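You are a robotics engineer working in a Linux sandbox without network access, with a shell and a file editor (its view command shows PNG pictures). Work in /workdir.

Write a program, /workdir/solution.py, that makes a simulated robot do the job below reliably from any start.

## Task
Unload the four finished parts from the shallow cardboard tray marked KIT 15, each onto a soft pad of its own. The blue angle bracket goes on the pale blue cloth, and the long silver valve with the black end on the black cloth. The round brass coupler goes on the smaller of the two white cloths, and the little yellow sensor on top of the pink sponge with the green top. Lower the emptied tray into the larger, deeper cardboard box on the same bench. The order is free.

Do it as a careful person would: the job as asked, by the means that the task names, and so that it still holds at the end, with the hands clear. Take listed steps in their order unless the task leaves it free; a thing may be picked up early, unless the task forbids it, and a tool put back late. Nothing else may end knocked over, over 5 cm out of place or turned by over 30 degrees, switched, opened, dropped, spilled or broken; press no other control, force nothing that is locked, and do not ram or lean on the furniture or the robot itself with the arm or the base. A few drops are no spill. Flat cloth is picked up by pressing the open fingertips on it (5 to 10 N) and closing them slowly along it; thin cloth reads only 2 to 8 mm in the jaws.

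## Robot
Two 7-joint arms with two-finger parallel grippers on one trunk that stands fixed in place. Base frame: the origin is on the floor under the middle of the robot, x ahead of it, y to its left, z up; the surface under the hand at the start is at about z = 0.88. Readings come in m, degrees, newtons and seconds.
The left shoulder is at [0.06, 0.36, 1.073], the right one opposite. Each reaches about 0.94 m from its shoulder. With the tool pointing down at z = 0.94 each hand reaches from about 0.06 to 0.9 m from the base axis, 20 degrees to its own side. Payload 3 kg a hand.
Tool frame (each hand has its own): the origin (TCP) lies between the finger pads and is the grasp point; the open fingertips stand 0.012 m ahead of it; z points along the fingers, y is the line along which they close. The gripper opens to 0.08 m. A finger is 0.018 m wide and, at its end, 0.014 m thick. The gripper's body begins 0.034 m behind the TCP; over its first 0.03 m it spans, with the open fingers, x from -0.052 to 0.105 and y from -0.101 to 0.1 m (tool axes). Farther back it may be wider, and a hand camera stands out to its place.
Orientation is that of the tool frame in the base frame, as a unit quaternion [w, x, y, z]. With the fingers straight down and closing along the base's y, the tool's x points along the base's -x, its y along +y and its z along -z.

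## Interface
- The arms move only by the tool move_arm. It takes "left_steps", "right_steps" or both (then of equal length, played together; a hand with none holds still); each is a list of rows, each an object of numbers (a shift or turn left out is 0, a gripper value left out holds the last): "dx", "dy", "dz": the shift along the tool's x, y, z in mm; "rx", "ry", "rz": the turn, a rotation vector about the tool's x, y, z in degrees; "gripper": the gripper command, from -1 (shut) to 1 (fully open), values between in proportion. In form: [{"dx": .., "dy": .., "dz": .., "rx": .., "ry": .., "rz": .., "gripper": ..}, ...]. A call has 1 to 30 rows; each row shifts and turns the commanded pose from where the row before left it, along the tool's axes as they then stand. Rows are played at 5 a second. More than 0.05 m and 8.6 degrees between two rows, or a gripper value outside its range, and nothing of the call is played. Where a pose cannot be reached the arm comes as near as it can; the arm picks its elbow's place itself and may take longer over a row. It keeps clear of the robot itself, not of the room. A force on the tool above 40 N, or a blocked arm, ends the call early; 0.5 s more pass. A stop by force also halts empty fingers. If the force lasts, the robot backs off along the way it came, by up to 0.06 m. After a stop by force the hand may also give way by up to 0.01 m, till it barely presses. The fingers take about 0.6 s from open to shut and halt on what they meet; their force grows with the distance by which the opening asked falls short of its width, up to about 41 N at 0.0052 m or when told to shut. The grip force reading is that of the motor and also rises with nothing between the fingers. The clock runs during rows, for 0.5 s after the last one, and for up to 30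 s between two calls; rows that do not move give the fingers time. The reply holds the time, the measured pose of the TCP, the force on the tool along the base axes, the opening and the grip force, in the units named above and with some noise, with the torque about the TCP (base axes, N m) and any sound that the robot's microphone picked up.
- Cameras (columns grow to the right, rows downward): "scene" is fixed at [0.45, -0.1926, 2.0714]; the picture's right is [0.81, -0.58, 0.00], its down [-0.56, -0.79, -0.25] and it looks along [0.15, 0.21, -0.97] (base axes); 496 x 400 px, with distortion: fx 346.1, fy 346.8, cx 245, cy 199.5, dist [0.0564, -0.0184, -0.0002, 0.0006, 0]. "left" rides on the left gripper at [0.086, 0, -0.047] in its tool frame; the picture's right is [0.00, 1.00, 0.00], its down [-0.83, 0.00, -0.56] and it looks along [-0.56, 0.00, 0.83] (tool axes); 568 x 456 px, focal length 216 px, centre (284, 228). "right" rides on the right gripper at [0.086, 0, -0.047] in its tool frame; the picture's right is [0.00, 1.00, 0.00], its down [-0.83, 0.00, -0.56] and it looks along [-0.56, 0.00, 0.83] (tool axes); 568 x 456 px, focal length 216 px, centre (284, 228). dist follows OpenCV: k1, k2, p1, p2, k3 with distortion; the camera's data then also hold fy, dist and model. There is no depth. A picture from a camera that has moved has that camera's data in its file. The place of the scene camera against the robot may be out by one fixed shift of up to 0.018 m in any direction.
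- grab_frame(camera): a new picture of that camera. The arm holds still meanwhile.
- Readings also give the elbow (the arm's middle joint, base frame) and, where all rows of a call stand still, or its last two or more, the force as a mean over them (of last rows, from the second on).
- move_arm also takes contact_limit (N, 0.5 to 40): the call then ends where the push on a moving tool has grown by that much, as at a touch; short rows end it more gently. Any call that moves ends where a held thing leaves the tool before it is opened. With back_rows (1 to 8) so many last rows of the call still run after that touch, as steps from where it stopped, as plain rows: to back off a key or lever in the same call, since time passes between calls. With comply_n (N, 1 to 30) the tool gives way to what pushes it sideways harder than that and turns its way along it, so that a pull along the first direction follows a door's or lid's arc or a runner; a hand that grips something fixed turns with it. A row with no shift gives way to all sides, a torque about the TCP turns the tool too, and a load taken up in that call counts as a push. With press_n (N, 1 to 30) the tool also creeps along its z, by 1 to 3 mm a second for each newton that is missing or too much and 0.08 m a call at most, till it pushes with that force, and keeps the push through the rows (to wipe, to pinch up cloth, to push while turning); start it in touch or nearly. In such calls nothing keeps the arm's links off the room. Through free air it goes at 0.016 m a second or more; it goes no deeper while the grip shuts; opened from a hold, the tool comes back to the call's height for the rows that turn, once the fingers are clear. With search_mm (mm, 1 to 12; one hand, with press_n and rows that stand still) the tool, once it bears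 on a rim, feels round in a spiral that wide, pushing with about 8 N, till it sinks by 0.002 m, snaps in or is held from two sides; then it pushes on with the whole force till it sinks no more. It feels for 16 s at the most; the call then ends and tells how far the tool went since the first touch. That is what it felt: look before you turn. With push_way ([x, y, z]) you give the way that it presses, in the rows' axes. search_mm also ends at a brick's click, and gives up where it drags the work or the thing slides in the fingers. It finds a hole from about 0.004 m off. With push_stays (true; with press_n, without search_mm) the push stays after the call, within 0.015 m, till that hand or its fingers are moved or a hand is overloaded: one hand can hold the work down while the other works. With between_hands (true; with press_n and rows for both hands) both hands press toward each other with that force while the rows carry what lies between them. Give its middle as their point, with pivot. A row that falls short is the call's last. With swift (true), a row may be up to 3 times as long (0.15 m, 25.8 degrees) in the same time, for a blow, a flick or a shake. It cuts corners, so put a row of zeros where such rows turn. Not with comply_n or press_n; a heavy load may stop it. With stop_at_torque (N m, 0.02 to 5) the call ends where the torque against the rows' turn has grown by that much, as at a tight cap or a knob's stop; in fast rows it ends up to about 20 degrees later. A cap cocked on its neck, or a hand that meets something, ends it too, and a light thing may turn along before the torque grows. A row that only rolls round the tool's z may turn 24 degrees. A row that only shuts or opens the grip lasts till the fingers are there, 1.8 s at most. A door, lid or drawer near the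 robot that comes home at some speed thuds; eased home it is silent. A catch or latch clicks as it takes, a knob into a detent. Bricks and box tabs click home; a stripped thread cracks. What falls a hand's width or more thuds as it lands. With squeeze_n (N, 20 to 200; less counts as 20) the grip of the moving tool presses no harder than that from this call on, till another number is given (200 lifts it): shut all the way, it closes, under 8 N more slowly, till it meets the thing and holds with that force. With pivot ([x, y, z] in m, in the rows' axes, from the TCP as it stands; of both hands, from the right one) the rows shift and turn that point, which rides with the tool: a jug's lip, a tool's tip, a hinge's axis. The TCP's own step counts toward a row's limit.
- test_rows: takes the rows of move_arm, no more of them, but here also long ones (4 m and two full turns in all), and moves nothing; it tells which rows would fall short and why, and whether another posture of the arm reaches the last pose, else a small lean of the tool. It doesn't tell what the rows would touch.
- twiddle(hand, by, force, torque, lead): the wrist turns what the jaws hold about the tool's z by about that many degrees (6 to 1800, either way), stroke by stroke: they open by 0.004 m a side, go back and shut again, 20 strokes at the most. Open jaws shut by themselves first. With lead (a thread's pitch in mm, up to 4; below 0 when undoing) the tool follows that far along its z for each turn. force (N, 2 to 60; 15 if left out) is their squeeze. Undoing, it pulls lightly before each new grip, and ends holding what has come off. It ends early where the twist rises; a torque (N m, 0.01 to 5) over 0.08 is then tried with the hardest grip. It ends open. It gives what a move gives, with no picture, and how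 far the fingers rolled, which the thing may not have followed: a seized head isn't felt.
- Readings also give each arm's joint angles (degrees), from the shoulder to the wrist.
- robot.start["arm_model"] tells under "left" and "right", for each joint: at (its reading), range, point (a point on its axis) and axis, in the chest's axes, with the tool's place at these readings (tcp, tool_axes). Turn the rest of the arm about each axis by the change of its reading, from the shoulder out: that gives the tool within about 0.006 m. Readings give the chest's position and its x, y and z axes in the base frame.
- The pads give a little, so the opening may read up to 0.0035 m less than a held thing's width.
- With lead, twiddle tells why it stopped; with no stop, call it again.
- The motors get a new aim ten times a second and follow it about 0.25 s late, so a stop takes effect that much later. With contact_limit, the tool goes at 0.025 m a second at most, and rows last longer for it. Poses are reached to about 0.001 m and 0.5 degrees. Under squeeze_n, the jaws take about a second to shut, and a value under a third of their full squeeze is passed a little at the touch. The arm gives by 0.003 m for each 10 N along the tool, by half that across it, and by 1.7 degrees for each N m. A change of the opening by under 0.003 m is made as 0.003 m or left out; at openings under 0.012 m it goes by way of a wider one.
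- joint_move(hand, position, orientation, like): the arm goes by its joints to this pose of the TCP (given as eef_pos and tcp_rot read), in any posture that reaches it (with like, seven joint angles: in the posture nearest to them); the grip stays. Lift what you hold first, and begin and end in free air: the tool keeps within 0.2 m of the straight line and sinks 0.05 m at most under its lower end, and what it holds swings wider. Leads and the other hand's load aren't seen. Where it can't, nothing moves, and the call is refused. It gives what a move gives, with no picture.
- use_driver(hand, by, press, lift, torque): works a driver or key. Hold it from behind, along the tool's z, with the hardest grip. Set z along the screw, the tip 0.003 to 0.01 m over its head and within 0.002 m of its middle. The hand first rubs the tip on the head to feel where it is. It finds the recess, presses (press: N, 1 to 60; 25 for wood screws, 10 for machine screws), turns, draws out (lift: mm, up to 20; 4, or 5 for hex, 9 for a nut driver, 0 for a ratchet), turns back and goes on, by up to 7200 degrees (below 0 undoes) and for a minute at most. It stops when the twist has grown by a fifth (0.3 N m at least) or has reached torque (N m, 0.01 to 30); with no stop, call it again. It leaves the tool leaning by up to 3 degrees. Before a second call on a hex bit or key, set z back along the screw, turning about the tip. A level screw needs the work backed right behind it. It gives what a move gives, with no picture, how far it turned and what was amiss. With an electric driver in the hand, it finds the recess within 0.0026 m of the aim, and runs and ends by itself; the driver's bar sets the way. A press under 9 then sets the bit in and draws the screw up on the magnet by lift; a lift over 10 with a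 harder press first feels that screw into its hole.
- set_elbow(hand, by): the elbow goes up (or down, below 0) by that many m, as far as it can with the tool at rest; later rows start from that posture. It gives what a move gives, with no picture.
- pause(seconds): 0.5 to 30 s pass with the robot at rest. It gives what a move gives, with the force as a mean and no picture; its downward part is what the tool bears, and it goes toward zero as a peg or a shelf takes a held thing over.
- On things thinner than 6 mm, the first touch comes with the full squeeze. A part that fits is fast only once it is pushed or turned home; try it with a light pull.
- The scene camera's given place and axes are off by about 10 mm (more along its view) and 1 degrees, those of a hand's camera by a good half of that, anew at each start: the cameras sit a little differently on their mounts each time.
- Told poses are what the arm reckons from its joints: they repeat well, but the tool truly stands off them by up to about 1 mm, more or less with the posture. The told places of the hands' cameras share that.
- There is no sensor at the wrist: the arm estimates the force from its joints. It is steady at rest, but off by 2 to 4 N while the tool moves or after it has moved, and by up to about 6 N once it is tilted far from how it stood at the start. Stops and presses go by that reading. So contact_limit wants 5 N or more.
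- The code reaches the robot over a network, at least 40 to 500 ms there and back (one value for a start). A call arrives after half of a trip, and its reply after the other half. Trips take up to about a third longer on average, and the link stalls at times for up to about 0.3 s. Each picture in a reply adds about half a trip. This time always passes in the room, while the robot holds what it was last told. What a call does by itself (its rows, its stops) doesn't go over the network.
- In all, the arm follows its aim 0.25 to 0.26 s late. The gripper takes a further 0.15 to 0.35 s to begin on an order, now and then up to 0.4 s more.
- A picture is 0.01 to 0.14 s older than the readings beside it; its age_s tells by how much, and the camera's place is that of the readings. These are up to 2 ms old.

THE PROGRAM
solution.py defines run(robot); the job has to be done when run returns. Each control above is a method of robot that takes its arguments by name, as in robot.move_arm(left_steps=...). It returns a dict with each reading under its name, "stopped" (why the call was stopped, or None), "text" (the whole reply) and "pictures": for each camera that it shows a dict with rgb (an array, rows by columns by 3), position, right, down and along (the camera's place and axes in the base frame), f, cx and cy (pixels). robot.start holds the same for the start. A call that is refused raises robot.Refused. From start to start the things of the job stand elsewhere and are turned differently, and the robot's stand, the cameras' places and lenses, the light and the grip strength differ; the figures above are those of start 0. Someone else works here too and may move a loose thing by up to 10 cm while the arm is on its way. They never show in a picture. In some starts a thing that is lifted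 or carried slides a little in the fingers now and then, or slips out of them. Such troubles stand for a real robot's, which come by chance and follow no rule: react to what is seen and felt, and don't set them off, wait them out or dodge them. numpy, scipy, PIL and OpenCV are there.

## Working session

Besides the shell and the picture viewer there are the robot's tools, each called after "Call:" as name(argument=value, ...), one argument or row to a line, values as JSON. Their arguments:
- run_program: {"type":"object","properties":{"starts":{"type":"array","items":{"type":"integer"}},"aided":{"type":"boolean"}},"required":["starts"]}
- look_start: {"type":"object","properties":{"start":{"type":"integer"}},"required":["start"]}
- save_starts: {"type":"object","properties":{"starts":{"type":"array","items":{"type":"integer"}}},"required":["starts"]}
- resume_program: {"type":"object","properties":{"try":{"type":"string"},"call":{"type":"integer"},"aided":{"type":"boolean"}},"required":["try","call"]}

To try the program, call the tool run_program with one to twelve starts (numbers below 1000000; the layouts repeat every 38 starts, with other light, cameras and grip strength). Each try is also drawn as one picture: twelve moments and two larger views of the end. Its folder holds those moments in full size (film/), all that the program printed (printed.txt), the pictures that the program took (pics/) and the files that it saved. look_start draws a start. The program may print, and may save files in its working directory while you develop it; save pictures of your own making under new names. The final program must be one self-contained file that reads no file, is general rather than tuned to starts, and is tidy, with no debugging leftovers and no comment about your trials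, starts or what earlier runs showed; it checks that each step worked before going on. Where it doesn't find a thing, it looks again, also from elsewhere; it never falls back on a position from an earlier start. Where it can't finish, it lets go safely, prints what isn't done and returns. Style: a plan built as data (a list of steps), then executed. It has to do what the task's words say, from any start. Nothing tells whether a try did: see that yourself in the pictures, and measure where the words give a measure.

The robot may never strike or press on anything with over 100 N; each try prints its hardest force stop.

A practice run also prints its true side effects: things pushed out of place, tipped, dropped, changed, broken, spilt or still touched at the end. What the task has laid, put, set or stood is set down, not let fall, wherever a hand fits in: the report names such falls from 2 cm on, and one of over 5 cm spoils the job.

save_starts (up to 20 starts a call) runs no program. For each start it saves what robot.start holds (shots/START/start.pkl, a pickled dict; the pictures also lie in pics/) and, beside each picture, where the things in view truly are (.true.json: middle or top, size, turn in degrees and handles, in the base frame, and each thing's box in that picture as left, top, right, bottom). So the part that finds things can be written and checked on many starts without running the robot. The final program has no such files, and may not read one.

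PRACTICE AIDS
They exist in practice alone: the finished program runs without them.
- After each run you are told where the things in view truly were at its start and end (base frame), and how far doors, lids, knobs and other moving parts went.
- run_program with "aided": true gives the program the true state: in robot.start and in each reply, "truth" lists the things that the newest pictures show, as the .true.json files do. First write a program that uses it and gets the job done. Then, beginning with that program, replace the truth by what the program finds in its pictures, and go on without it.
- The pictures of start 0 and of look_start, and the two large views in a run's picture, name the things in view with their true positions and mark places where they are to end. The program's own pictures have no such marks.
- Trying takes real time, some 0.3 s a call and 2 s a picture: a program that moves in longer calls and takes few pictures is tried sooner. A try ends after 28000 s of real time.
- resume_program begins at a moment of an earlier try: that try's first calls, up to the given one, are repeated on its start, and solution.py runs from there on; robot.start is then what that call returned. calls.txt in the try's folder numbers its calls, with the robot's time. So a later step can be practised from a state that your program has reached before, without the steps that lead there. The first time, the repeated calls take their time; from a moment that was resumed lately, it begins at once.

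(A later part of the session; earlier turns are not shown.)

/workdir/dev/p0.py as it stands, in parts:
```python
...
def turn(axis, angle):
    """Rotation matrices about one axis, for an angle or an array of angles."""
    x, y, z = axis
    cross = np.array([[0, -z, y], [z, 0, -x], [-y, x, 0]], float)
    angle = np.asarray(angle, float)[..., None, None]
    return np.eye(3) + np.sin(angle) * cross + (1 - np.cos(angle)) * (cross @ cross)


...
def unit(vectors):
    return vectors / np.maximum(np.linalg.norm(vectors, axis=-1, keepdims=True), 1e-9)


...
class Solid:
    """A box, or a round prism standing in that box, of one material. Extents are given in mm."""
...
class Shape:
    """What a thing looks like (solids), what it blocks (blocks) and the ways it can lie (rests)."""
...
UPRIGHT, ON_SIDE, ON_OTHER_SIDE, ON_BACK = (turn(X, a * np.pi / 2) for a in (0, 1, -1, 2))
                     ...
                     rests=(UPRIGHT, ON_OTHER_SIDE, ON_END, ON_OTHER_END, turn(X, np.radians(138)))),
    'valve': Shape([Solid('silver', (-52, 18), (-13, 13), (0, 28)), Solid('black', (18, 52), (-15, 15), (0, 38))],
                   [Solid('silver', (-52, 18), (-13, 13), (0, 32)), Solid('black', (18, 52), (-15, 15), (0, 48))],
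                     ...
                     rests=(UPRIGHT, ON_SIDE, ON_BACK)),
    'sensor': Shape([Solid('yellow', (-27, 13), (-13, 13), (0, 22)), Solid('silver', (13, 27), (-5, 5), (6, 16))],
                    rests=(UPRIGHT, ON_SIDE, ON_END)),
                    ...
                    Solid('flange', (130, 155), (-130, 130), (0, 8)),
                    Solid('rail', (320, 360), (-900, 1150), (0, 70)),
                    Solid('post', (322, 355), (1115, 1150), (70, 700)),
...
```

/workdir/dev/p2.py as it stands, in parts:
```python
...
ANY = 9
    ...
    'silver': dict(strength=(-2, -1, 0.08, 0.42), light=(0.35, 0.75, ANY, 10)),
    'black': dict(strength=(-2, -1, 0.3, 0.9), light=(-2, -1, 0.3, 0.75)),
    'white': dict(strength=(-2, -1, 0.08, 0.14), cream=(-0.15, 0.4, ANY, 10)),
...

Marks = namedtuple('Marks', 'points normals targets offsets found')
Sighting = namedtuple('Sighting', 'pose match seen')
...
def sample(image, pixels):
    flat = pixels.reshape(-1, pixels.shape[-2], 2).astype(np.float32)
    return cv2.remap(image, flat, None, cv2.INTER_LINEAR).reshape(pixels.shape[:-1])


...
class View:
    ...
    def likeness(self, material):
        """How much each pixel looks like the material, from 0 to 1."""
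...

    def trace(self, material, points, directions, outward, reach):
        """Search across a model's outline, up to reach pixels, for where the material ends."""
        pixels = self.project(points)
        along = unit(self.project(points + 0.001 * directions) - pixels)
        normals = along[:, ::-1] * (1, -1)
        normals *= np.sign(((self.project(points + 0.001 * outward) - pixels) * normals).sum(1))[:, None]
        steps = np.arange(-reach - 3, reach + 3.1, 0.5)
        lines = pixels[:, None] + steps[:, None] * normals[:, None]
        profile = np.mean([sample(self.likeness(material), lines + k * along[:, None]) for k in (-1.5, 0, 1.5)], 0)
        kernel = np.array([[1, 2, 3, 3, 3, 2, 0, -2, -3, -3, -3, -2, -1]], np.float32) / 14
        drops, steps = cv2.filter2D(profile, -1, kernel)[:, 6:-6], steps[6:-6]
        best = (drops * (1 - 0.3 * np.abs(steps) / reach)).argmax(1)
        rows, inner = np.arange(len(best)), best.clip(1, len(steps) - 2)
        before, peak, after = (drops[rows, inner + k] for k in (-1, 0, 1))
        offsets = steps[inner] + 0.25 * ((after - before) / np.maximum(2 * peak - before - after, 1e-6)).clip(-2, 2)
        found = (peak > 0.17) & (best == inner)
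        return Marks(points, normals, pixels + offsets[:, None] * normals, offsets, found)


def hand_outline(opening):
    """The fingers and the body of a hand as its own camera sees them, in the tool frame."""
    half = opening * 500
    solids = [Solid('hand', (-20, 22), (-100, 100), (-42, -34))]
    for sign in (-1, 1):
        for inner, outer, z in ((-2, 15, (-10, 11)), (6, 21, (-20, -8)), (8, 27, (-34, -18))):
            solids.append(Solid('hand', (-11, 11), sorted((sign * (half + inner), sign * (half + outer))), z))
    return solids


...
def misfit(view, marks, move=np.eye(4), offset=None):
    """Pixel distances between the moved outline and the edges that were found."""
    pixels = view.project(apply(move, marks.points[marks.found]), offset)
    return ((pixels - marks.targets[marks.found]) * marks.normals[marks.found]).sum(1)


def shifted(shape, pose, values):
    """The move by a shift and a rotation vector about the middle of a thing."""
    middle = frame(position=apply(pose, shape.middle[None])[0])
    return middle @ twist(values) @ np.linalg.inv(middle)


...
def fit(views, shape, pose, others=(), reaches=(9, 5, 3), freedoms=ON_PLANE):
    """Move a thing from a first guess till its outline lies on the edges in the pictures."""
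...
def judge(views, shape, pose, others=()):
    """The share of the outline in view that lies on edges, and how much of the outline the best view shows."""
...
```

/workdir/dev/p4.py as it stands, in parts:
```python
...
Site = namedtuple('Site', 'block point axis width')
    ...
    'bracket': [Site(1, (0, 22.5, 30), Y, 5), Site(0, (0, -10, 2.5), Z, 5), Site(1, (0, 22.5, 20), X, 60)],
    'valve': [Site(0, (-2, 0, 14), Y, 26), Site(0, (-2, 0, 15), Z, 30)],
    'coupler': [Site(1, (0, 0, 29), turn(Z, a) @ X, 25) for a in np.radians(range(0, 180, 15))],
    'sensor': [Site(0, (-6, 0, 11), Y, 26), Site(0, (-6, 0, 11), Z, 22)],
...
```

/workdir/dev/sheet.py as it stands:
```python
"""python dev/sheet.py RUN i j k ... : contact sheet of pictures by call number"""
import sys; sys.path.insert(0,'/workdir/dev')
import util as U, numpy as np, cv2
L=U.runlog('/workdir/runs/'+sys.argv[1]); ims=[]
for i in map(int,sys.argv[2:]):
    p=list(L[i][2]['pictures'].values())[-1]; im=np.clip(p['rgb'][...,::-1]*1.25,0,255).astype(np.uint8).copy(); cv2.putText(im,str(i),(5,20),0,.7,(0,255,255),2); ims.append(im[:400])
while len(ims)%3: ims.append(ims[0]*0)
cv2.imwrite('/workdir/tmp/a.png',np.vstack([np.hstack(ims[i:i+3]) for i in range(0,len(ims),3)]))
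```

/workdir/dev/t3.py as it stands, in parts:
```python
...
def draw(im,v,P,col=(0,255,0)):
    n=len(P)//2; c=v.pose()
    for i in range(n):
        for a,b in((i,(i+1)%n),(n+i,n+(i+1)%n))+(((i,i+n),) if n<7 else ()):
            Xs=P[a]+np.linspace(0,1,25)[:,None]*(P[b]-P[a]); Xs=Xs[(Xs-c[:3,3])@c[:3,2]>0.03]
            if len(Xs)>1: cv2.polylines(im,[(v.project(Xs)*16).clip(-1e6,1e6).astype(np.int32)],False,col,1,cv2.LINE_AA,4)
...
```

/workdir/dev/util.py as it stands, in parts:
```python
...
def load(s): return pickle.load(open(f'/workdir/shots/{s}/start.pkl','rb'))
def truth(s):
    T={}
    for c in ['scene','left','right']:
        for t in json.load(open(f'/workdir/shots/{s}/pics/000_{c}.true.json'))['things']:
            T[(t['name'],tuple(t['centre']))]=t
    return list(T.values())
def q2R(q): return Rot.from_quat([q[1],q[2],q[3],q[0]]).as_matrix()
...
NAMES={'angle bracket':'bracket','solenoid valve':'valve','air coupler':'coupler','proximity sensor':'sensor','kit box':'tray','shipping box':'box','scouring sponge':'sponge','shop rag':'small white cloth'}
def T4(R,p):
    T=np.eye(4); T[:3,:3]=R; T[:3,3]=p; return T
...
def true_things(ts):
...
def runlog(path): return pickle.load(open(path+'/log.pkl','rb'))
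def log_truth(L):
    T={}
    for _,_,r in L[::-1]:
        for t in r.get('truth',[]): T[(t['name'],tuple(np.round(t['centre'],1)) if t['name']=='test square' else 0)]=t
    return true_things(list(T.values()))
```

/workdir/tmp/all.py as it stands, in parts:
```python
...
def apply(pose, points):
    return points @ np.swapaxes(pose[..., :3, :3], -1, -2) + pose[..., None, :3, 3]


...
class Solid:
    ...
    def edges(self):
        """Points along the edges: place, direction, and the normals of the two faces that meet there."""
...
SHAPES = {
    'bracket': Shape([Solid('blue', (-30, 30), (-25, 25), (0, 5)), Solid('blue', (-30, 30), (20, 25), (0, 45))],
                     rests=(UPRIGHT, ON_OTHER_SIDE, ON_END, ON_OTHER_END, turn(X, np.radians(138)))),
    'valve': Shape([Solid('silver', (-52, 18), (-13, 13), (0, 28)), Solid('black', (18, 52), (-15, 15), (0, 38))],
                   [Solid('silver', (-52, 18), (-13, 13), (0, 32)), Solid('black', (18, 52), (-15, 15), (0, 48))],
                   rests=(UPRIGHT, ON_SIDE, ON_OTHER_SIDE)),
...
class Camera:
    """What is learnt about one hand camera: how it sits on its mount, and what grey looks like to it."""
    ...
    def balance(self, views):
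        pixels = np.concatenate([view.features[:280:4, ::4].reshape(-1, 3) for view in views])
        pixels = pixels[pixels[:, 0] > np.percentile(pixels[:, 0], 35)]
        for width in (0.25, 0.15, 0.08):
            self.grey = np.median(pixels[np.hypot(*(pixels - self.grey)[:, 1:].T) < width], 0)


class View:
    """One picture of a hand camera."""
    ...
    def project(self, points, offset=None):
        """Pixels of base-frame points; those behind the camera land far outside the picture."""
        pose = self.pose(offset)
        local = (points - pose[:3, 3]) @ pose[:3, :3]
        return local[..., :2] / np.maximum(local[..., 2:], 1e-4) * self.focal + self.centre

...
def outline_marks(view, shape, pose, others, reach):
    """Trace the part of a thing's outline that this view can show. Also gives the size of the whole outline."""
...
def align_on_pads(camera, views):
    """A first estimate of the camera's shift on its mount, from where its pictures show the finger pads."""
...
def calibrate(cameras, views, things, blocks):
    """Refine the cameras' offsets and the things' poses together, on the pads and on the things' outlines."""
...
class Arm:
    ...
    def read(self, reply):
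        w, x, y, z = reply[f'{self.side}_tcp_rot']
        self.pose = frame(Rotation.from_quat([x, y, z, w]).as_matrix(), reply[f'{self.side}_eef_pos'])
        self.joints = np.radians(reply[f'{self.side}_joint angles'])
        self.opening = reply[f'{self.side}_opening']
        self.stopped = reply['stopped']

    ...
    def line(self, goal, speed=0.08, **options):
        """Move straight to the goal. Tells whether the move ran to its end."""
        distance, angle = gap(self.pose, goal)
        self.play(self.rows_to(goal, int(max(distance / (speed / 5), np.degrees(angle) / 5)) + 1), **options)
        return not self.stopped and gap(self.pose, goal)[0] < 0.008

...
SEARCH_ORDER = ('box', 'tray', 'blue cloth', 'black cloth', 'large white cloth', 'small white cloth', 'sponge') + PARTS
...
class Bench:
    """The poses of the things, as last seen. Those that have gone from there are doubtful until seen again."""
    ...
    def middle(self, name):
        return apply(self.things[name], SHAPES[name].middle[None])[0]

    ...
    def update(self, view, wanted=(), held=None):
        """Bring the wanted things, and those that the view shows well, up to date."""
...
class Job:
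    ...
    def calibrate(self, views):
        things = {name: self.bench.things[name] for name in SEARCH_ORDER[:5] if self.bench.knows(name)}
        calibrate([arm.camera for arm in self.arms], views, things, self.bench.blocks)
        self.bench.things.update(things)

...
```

View /workdir/tmp/a.png

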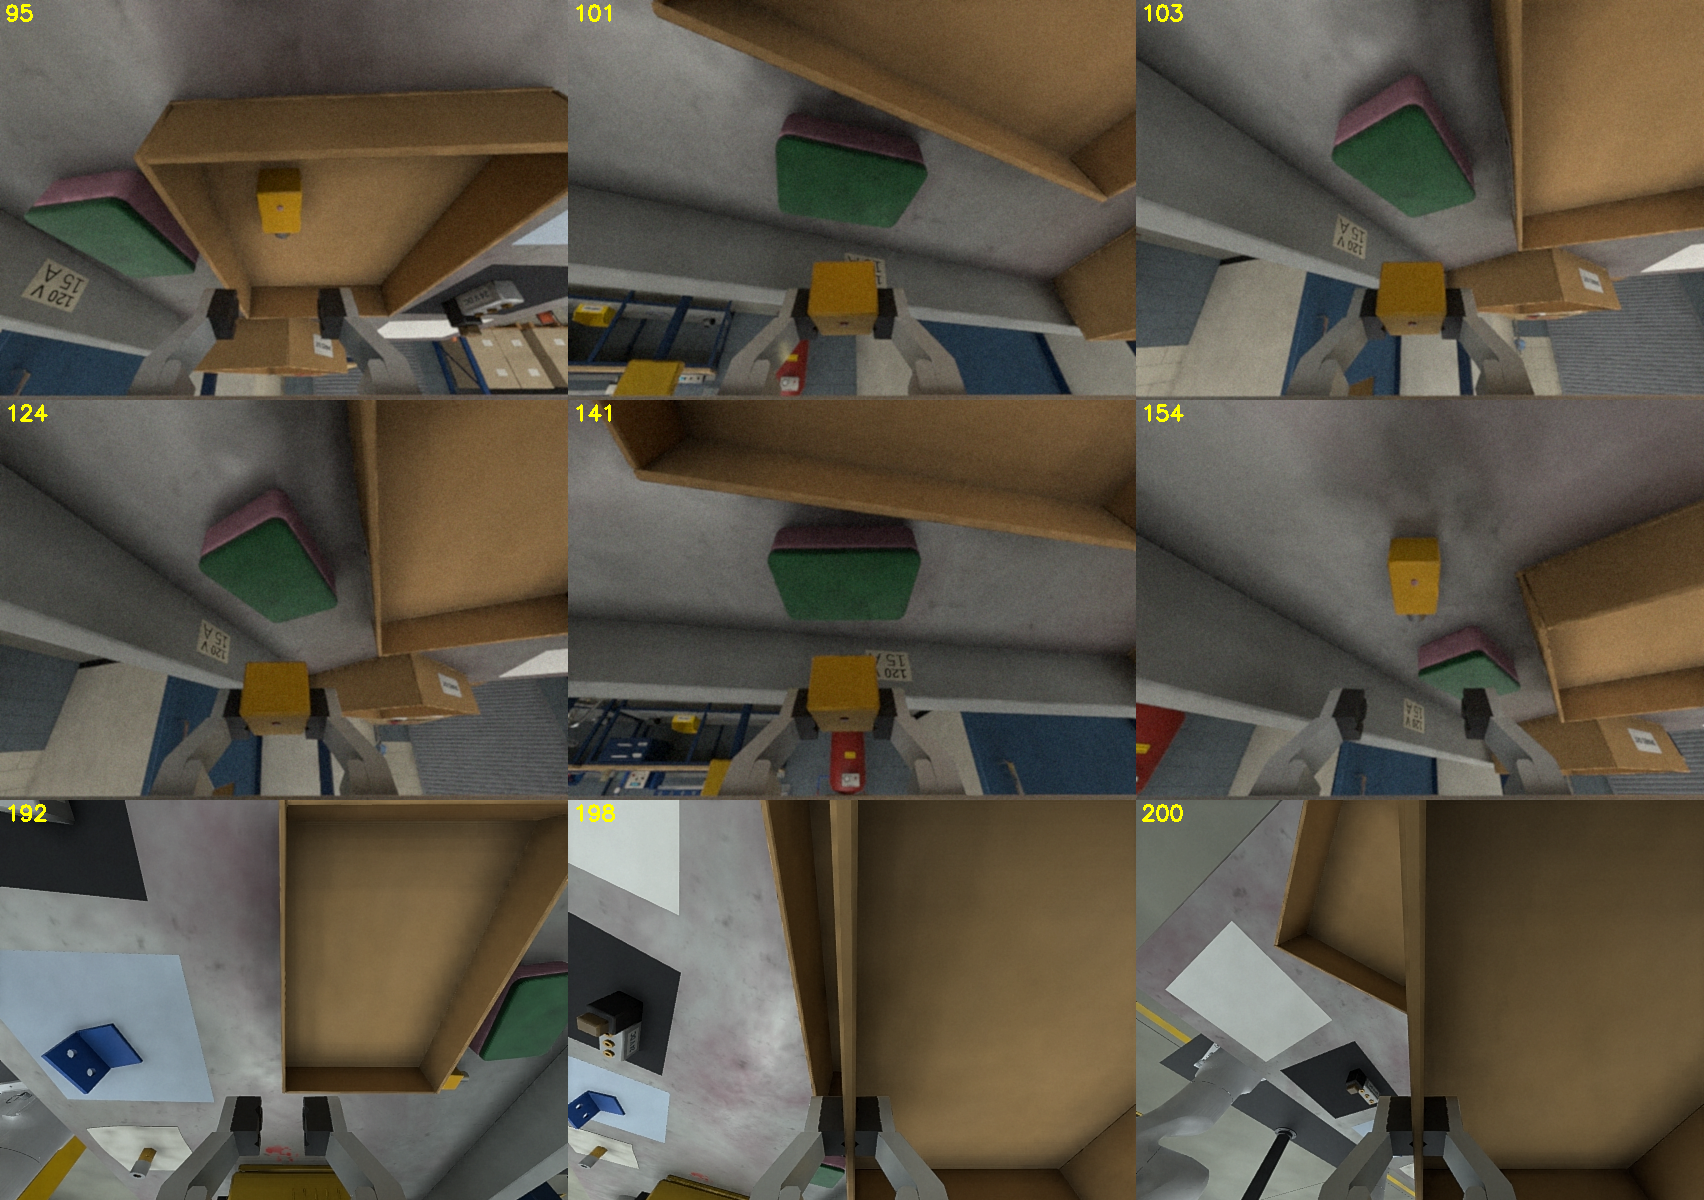

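```bash
cd /workdir
cat > dev/data.py <<'E'
"""dataset: calibrated views with the truth at their time"""
import sys,os; sys.path.insert(0,'/workdir/dev')
from t3 import *
class Replay:
    class Refused(Exception): pass
    def __init__(s,L): s.L=L; s.start=L[0][2]; s.i=0
    def __getattr__(s,name):
        def call(**k):
            s.i+=1; n,_,r=s.L[s.i]
            if n!=name: raise StopIteration(f'{s.i} {n} {name}')
            return r
        return call
def dataset(run):
    """[(call, view, rgb, truth poses, raw truth by name)]; cameras calibrated against the truth"""
    L=U.runlog('/workdir/runs/'+run); cams={h:Camera() for h in('left','right')}; op={}; D=[]; T={}; raw={}
    base=U.log_truth(L[:8]); T=dict(base)
    for i,(n,k,r) in enumerate(L):
        for h in cams: op[h]=r.get(h+'_opening',op.get(h))
        if not r.get('pictures'): continue
        ts=r.get('truth',[]); now=U.true_things(ts)
        for t in ts:
            if t['name'] in U.NAMES: raw[U.NAMES[t['name']]]=t
            if t['name']=='test square' and 'mixer' in base:
                p=U.true_things([t,dict(name='mixer hood',pivot=apply(base['mixer'],np.array([[.12,0,0]]))[0],centre=base['mixer'][:3,3])]); p.pop('mixer'); now.update(p)
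        T={**T,**now}
        for h in cams:
            if h in r['pictures']: D.append((i,View(r['pictures'][h],cams[h],op[h]),r['pictures'][h]['rgb'],dict(T),dict(raw),set(now)))
    f=f'/workdir/tmp/cal_{run}.pkl'
    if os.path.exists(f):
        for c,(o,g) in zip(cams.values(),pickle.load(open(f,'rb'))): c.offset,c.grey=o,g
    else:
        V=[d[1] for d in D if d[0]<8]
        for c in cams.values():
            vs=[v for v in V if v.camera is c]; c.balance(vs); align_on_pads(c,vs)
        th={n:p for n,p in base.items() if n in SEARCH_ORDER[:5]}
        blocks=lambda name:[(p,b) for n,p in base.items() if n!=name and 'cloth' not in n for b in SHAPES[n].blocks]
        calibrate(list(cams.values()),V,{},None); calibrate(list(cams.values()),V,th,blocks)
        pickle.dump([(c.offset,c.grey) for c in cams.values()],open(f,'wb'))
    return D
def zoom(v,rgb,name,pose,size=420,gain=1.4,lines=True,marks=None):
    P=v.project(apply(pose,SHAPES[name].corners)); c=(P.min(0)+P.max(0))/2; r=min(np.ptp(P,axis=0).max()*.62+6,330); k=size/2/r
    M=np.array([[k,0,size/2-k*c[0]],[0,k,size/2-k*c[1]]]); im=cv2.warpAffine(np.clip(rgb[...,::-1]*gain,0,255).astype(np.uint8),M,(size,size),flags=cv2.INTER_CUBIC)
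    class W:
        pose=staticmethod(v.pose); project=staticmethod(lambda X:(v.project(X)-c)*k+size/2)
    if lines:
        for so in SHAPES[name].solids: draw(im,W,apply(pose,so.corners))
    if marks is not None:
        for p,t,f in zip(W.project(marks.points),(marks.targets-c)*k+size/2,marks.found):
            cv2.circle(im,tuple(np.int32(p)),2,(0,255,0) if f else (0,0,255),-1)
            if f: cv2.line(im,tuple(np.int32(p)),tuple(np.int32(t)),(255,255,0),1)
    return im
def sheet(ims,n=4,f='/workdir/tmp/a.png'):
    ims=list(ims)
    while len(ims)%n: ims.append(ims[0]*0)
    cv2.imwrite(f,np.vstack([np.hstack(ims[i:i+n]) for i in range(0,len(ims),n)]))
E
cat > tmp/x.py <<'E'
import sys; sys.path.insert(0,'/workdir/dev')
from data import *
D={d[0]:d for d in dataset('007_start0')}
print([(c.offset,c.grey) for c in {d[1].camera for d in D.values()}])
sheet([zoom(D[i][1],D[i][2],n,D[i][3][n]) for i,n in((29,'valve'),(40,'valve'),(44,'valve'),(198,'valve'),(29,'coupler'),(53,'coupler'),(60,'coupler'),(192,'coupler'),(44,'sensor'),(53,'sensor'),(192,'bracket'),(29,'sponge'))])
E
OMP_NUM_THREADS=1 python tmp/x.py
```

```text
[(array([ 0.004,  0.004, -0.012, -0.   , -0.007,  0.009]), array([4.675, 0.025, 0.042], dtype=float32)), (array([ 0.002,  0.004,  0.   , -0.002, -0.006,  0.004]), array([ 4.717, -0.037,  0.018], dtype=float32))]
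```

View /workdir/tmp/a.png

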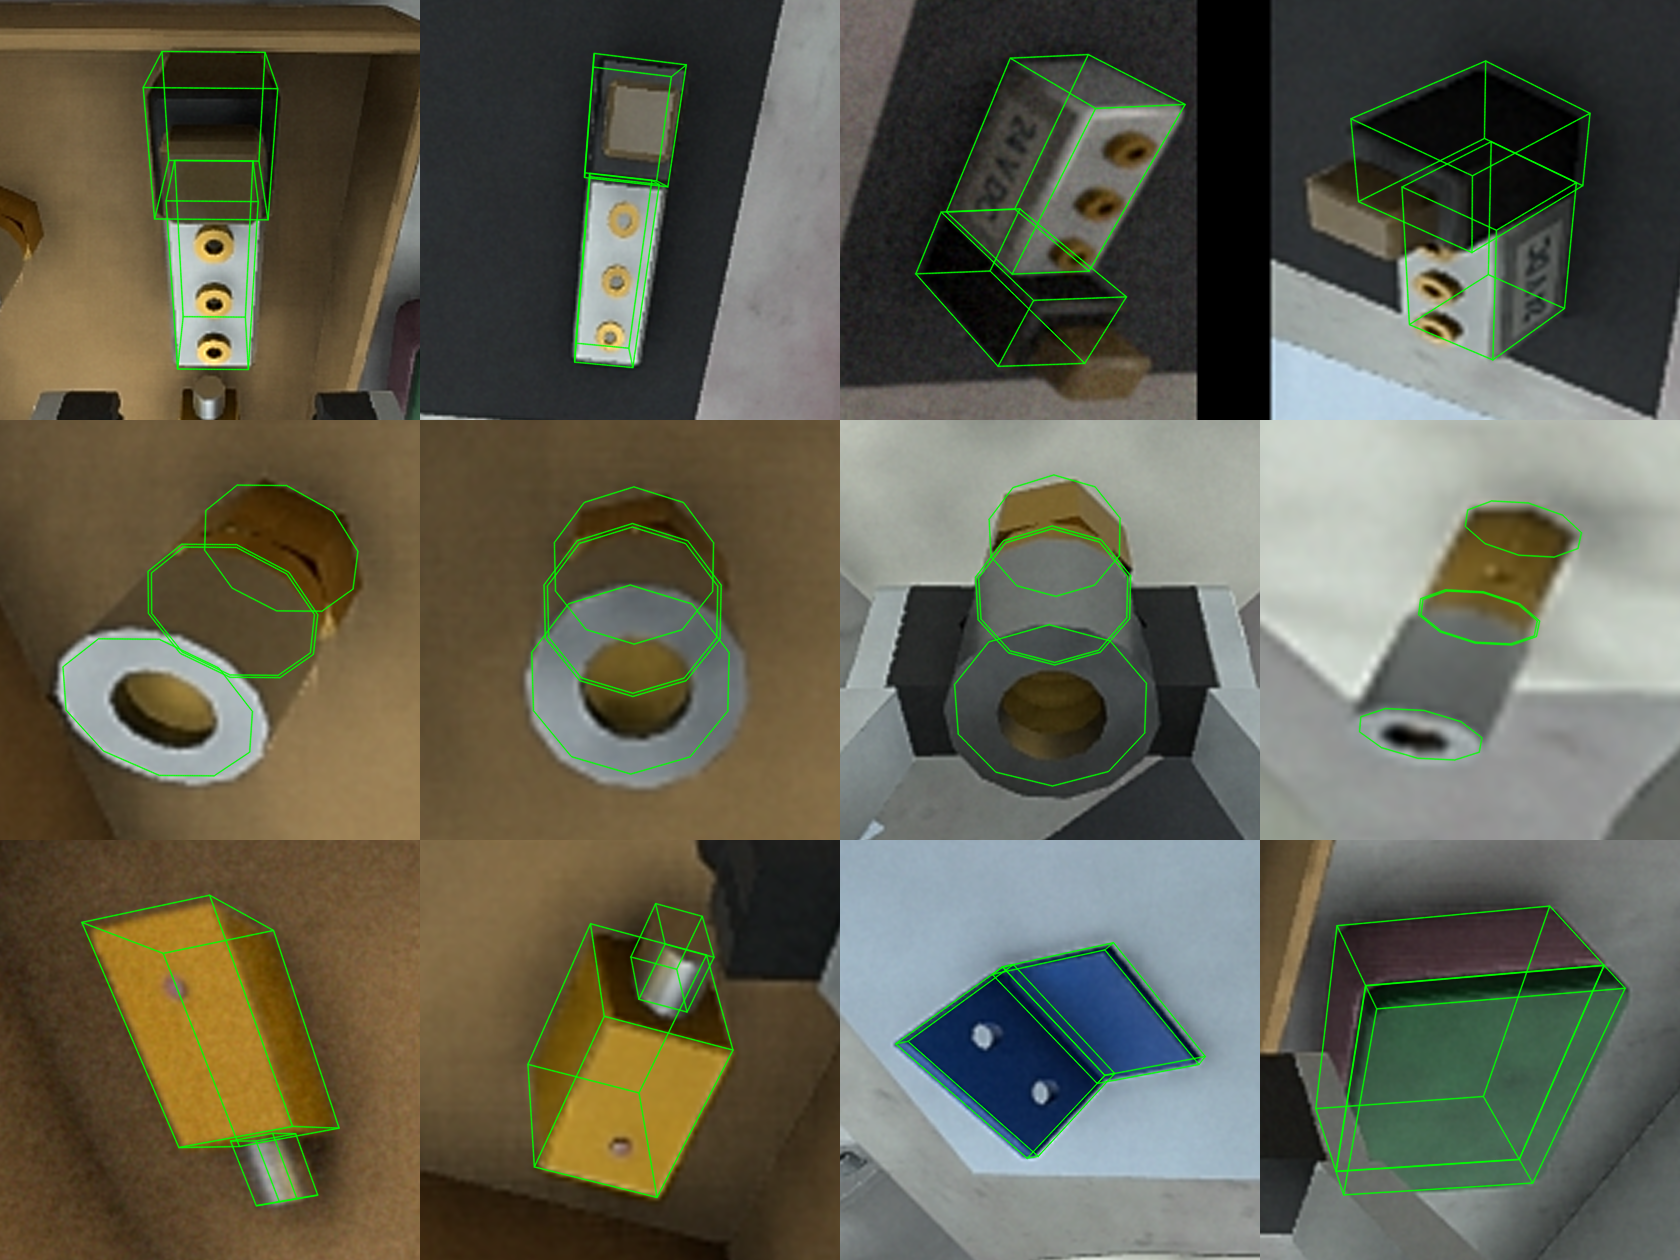

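```bash
cd /workdir; cat > dev/ed.py <<'E'
def sub(f,a,b):
    f='/workdir/dev/'+f; s=open(f).read(); assert s.count(a)==1,(f,a[:60],s.count(a)); open(f,'w').write(s.replace(a,b))
def between(f,a,b,new):
    """replace from the start of a up to (not including) b"""
    f='/workdir/dev/'+f; s=open(f).read(); assert s.count(a)==1,(f,a[:60],s.count(a)); i=s.index(a); j=s.index(b,i+1) if b else len(s); open(f,'w').write(s[:i]+new+s[j:])
E
python - <<'E'
import sys; sys.path.insert(0,'/workdir/dev')
import util as U, numpy as np, collections
names=collections.defaultdict(list)
for s in range(28):
    ts=U.truth(s); T=U.true_things(ts)
    if 'mixer' not in T: continue
    for t in ts:
        if t['name'] not in U.NAMES and t['name']!='test square': names[t['name']].append(np.round((np.linalg.inv(T['mixer'])@np.r_[t['centre'],1])[:3],2).tolist()+[t.get('size')])
for k,v in names.items(): print(k,len(v),collections.Counter(map(str,v)).most_common(4))
L=U.runlog('/workdir/runs/007_start0')
pose=None
for i,(n,k,r) in enumerate(L[:190]):
    if 'right_eef_pos' in r: pose=U.T4(U.q2R(r['right_tcp_rot']),r['right_eef_pos']); op=r['right_opening']
    if n=='grab_frame' and i>95 and .02<op<.03:
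        for t in r['truth']:
            if 'sensor' in t['name']: print(i,np.round(np.array(t['centre'])-pose[:3,3],4),np.round((np.linalg.inv(pose)@np.r_[t['centre'],1])[:3],4),t['tilt'])
E
```

```text
mixer hood 25 [('[-0.03, 0.0, 0.2, None]', 25)]
ink mixer speed dial 18 [('[-0.14, 0.09, 0.06, None]', 10), ('[-0.14, 0.08, 0.06, None]', 8)]
mixer turntable 20 [('[0.0, 0.0, 0.11, None]', 15), ('[-0.0, 0.0, 0.11, None]', 5)]
ink tub 17 [('[0.2, 0.73, 0.76, [0.116, 0.116, 0.112]]', 6), ('[0.2, 0.86, 0.76, [0.116, 0.116, 0.112]]', 4), ('[0.2, 0.32, 0.76, [0.116, 0.116, 0.112]]', 3), ('[0.2, 0.46, 0.76, [0.116, 0.116, 0.112]]', 2)]
101 [ 0.0039  0.0017 -0.0076] [-0.0014  0.0001  0.0086] 0
103 [ 0.0017  0.005  -0.0066] [-0.0011  0.0004  0.0084] 11
108 [ 0.0019  0.0047 -0.0053] [-0.0018  0.0001  0.0071] 10
114 [ 0.0017  0.0049 -0.0058] [-0.0016  0.0003  0.0076] 10
119 [ 0.0022  0.005  -0.0058] [-0.0017 -0.0001  0.0078] 10
124 [ 0.0015  0.0047 -0.0062] [-0.0012  0.0004  0.0078] 10
126 [ 0.0026  0.0053 -0.007 ] [-0.0015  0.0004  0.009 ] 10
141 [ 0.0016  0.0001 -0.0089] [ 0.0016 -0.0001  0.0089] 0
143 [ 0.0002  0.0004 -0.0082] [0.0018 0.0002 0.008 ] 5
145 [ 0.0014  0.0027 -0.008 ] [0.0019 0.0001 0.0084] 13
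160 [ 0.001   0.     -0.0073] [ 0.0016 -0.0004  0.0072] 1
162 [ 0.0002 -0.0009 -0.0078] [ 0.002  -0.0009  0.0075] 7
164 [-0.0008 -0.0004 -0.0064] [0.0015 0.     0.0063] 14
179 [ 0.0048  0.0013 -0.0085] [-0.0017  0.0007  0.0097] 0
181 [ 0.0038  0.0023 -0.008 ] [-0.0021  0.0001  0.0089] 4
```

```bash
cd /workdir; cp -r dev tmp/dev_v1; python - <<'E'
import sys; sys.path.insert(0,'/workdir/dev')
from ed import *
between('p0.py',"    'valve': Shape(","    'sensor': Shape(","""    'valve': Shape([Solid('silver', (-52, 18), (-13, 13), (0, 30)), Solid('black', (18, 52), (-15, 15), (0, 38))]
                   + [Solid('brass', (x - 5, x + 5), (-5, 5), (30, 33), 6) for x in (-38, -17, 4)],
                   [Solid('silver', (-52, 18), (-15, 15), (0, 33)), Solid('black', (18, 52), (-15, 15), (0, 40)),
                    Solid('plug', (25, 46), (-11, 11), (40, 53))],
                   rests=(UPRIGHT, ON_SIDE, ON_OTHER_SIDE)),
    'coupler': Shape([Solid('brass', (-13, 13), (-13, 13), (0, 19), 10),
                      Solid('silver', (-13.5, 13.5), (-13.5, 13.5), (19, 41), 10),
                      Solid('steel', (-13.5, 13.5), (-13.5, 13.5), (41, 42), 10),
                      Solid('brass', (-6.5, 6.5), (-6.5, 6.5), (41.5, 42.2), 8)],
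                     [Solid('body', (-12, 12), (-12, 12), (0, 42))], rests=(UPRIGHT, ON_SIDE, ON_BACK)),
""")
sub('p0.py',"""                    Solid('rail',""","""                    Solid('tubs', (-330, -100), (-500, -180), (0, 125)),
                    Solid('rail',""")
sub('p2.py',"""    'black': dict(""","""    'steel': dict(strength=(-2, -1, 0.12, 0.42), light=(0.15, 0.4, ANY, 10)),
    'black': dict(""")
between('p2.py',"    def trace(self","def hand_outline",'''    def trace(self, material, points, directions, outward, reach):
        """Search across a model's outline for where the material ends or, failing that, where its shade changes.

        Distances in the picture are counted in pixels, or in millimetres where those are larger."""
        pixels = self.project(points)
        along = unit(self.project(points + 0.001 * directions) - pixels)
        normals = along[:, ::-1] * (1, -1)
        normals *= np.sign(((self.project(points + 0.001 * outward) - pixels) * normals).sum(1))[:, None]
        zoom = np.maximum(1, 0.001 * self.focal / np.linalg.norm(points - self.told[:3, 3], axis=1, keepdims=True))
        steps = np.arange(-reach - 3, reach + 3.1, 0.5)
        lines = pixels[:, None] + steps[:, None] * (zoom * normals)[:, None]
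        beside = [lines + k * (zoom * along)[:, None] for k in (-1.5, 0, 1.5)]
        profile = np.dstack([np.mean([sample(image, line) for line in beside], 0)
                             for image in (self.likeness(material), self.features)])
        inside, outside = (cv2.filter2D(profile, -1, kernel)[:, 6:-6] for kernel in (EDGE_SIDE, EDGE_SIDE[:, ::-1]))
        change, steps = inside - outside, steps[6:-6]
        contrast = np.maximum(np.linalg.norm(change[..., 1:] * (1, 1.5, 1.5), axis=2) - 0.04, 0)
        drops = np.maximum(change[..., 0], 0.7 * inside[..., 0] * contrast / (contrast + 0.2))
        best = (drops * (1 - 0.3 * np.abs(steps) / reach)).argmax(1)
        rows, inner = np.arange(len(best)), best.clip(1, len(steps) - 2)
        before, peak, after = (drops[rows, inner + k] for k in (-1, 0, 1))
        offsets = steps[inner] + 0.25 * ((after - before) / np.maximum(2 * peak - before - after, 1e-6)).clip(-2, 2)
        found = (peak > 0.17) & (best == inner)
        return Marks(points, normals / zoom, pixels + offsets[:, None] * zoom * normals, offsets, found)


''')
sub('p2.py',"""Marks = namedtuple(""","""EDGE_SIDE = np.array([[1, 2, 3, 3, 3, 2, 0, 0, 0, 0, 0, 0, 0]], np.float32) / 14

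Marks = namedtuple(""")
sub('p2.py',".reshape(pixels.shape[:-1])",".reshape(pixels.shape[:-1] + image.shape[2:])")
sub('p2.py','"""Pixel distances between the moved outline and the edges that were found."""','"""Distances in the picture between the moved outline and the edges that were found."""')
sub('p4.py',"Site(1, (0, 0, 29), turn(Z, a) @ X, 25)","Site(0, (0, 0, 26), turn(Z, a) @ X, 25)")
sub('p4.py',"[Site(0, (-2, 0, 14), Y, 26), Site(0, (-2, 0, 15), Z, 30)]","[Site(0, (-2, 0, 15), Y, 30), Site(0, (-2, 0, 17), Z, 40)]")
E
cat > dev/t8.py <<'E'
"""fits from the true pose (disturbed) for all things in view: python dev/t8.py RUN [names]"""
import sys; sys.path.insert(0,'/workdir/dev')
from data import *
def upright(raw,n): return raw.get(n,{}).get('tilt',0)<3
if __name__=='__main__':
    rng=np.random.default_rng(0); rows={}
    for run in sys.argv[1].split(','):
      for i,v,rgb,T,raw,now in dataset(run):
        b=Bench(); b.things={n:p for n,p in T.items() if upright(raw,n)}
        for n in sys.argv[2:] or SEARCH_ORDER:
            if n not in b.things or n not in now or T[n][2,3]>.92: continue
            off=v.pose()[:3,3]-b.middle(n); d=np.linalg.norm(off)
            if d>.35+SHAPES[n].radius or off[2]/d<.55: continue
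            j=judge([v],SHAPES[n],T[n],b.blocks(n))
            if j.seen<.3: continue
            g=shifted(SHAPES[n],T[n],np.r_[rng.normal(0,.002,2),0,0,0,rng.normal(0,.002/SHAPES[n].radius)])@T[n]
            s=fit([v],SHAPES[n],g,b.blocks(n)); e=np.linalg.norm((s.pose-T[n])[:2,3])*1000
            rows.setdefault(n,[]).append((s.match,e,s.seen,d,i,run))
    for n,r in rows.items():
        a=np.array([x[:4] for x in r]); print('%-18s n %3d match min %.2f p10 %.2f med %.2f | err med %.1f p90 %.1f max %.1f'%(n,len(r),a[:,0].min(),*np.percentile(a[:,0],[10,50]),*np.percentile(a[:,1],[50,90,100])),' worst',[(x[5][:3]+'_'+x[5][9:],x[4],round(x[0],2)) for x in sorted(r)[:3]],[(x[5][:3]+'_'+x[5][9:],x[4],round(x[1])) for x in sorted(r,key=lambda x:-x[1])[:2]])
E
rm tmp/cal_*; OMP_NUM_THREADS=1 python dev/t8.py 007_start0 | sed 's/np.float64//g'; python tmp/x.py
```

```text
box                n  22 match min 0.36 p10 0.36 med 0.82 | err med 2.2 p90 2.8 max 3.4  worst [('007_0', 198, (0.36)), ('007_0', 218, (0.36)), ('007_0', 234, (0.36))] [('007_0', 206, 3), ('007_0', 218, 3)]
black cloth        n   7 match min 0.80 p10 0.83 med 0.88 | err med 0.9 p90 2.3 max 2.6  worst [('007_0', 47, (0.8)), ('007_0', 239, (0.84)), ('007_0', 2, (0.88))] [('007_0', 47, 3), ('007_0', 241, 2)]
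large white cloth  n   4 match min 0.91 p10 0.91 med 0.92 | err med 1.1 p90 1.3 max 1.3  worst [('007_0', 5, (0.91)), ('007_0', 0, (0.91)), ('007_0', 2, (0.93))] [('007_0', 2, 1), ('007_0', 0, 1)]
tray               n  17 match min 0.79 p10 0.80 med 0.86 | err med 0.9 p90 2.1 max 2.3  worst [('007_0', 47, (0.79)), ('007_0', 141, (0.79)), ('007_0', 179, (0.8))] [('007_0', 141, 2), ('007_0', 179, 2)]
blue cloth         n  14 match min 0.81 p10 0.86 med 0.90 | err med 0.6 p90 1.4 max 1.9  worst [('007_0', 241, (0.81)), ('007_0', 237, (0.85)), ('007_0', 0, (0.88))] [('007_0', 237, 2), ('007_0', 47, 1)]
small white cloth  n  12 match min 0.52 p10 0.54 med 0.66 | err med 1.0 p90 2.8 max 3.7  worst [('007_0', 70, (0.52)), ('007_0', 74, (0.54)), ('007_0', 67, (0.55))] [('007_0', 84, 4), ('007_0', 0, 3)]
bracket            n  10 match min 0.68 p10 0.78 med 0.88 | err med 2.3 p90 3.6 max 3.6  worst [('007_0', 6, (0.68)), ('007_0', 11, (0.79)), ('007_0', 70, (0.84))] [('007_0', 6, 4), ('007_0', 70, 4)]
coupler            n  13 match min 0.38 p10 0.50 med 0.59 | err med 2.3 p90 3.9 max 4.0  worst [('007_0', 70, (0.38)), ('007_0', 74, (0.49)), ('007_0', 80, (0.55))] [('007_0', 70, 4), ('007_0', 11, 4)]
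sensor             n  11 match min 0.58 p10 0.61 med 0.78 | err med 1.1 p90 3.3 max 5.1  worst [('007_0', 188, (0.58)), ('007_0', 192, (0.61)), ('007_0', 29, (0.64))] [('007_0', 29, 5), ('007_0', 53, 3)]
valve              n   5 match min 0.58 p10 0.61 med 0.70 | err med 1.6 p90 2.1 max 2.4  worst [('007_0', 239, (0.58)), ('007_0', 241, (0.66)), ('007_0', 47, (0.7))] [('007_0', 47, 2), ('007_0', 241, 2)]
sponge             n  12 match min 0.77 p10 0.85 med 0.87 | err med 0.9 p90 2.6 max 3.0  worst [('007_0', 188, (0.77)), ('007_0', 101, (0.84)), ('007_0', 50, (0.85))] [('007_0', 50, 3), ('007_0', 192, 3)]
[(array([ 0.004,  0.004, -0.011, -0.001, -0.007,  0.009]), array([4.675, 0.025, 0.042], dtype=float32)), (array([ 0.002,  0.004, -0.   , -0.002, -0.006,  0.004]), array([ 4.717, -0.037,  0.018], dtype=float32))]
```

```bash
cd /workdir; cat > dev/mk.py <<'E'
"""python dev/mk.py RUN call:name ... : fit from truth and draw the marks"""
import sys; sys.path.insert(0,'/workdir/dev')
from data import *
ims=[]; cache={}
for a in sys.argv[1:]:
    if ':' not in a: D={d[0]:d for d in dataset(a)}; continue
    i,n=a.split(':'); n=[k for k in SHAPES if k.startswith(n)][0]; i,v,rgb,T,raw,now=D[int(i)]; b=Bench(); b.things=T
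    s=fit([v],SHAPES[n],T[n],b.blocks(n)); m,_=outline_marks(v,SHAPES[n],s.pose,b.blocks(n),4)
    im=zoom(v,rgb,n,s.pose,lines=False,marks=m); cv2.putText(im,'%d m%.2f s%.2f %s'%(i,s.match,s.seen,err(n,s.pose,T)),(3,16),0,.5,(0,255,255),1); ims.append(im)
sheet(ims)
E
OMP_NUM_THREADS=1 python dev/mk.py 007_start0 11:cou 44:cou 47:cou 53:cou 67:cou 70:cou 74:cou 80:cou 11:br 70:br 29:sen 29:val
```

```text
(no output)
```

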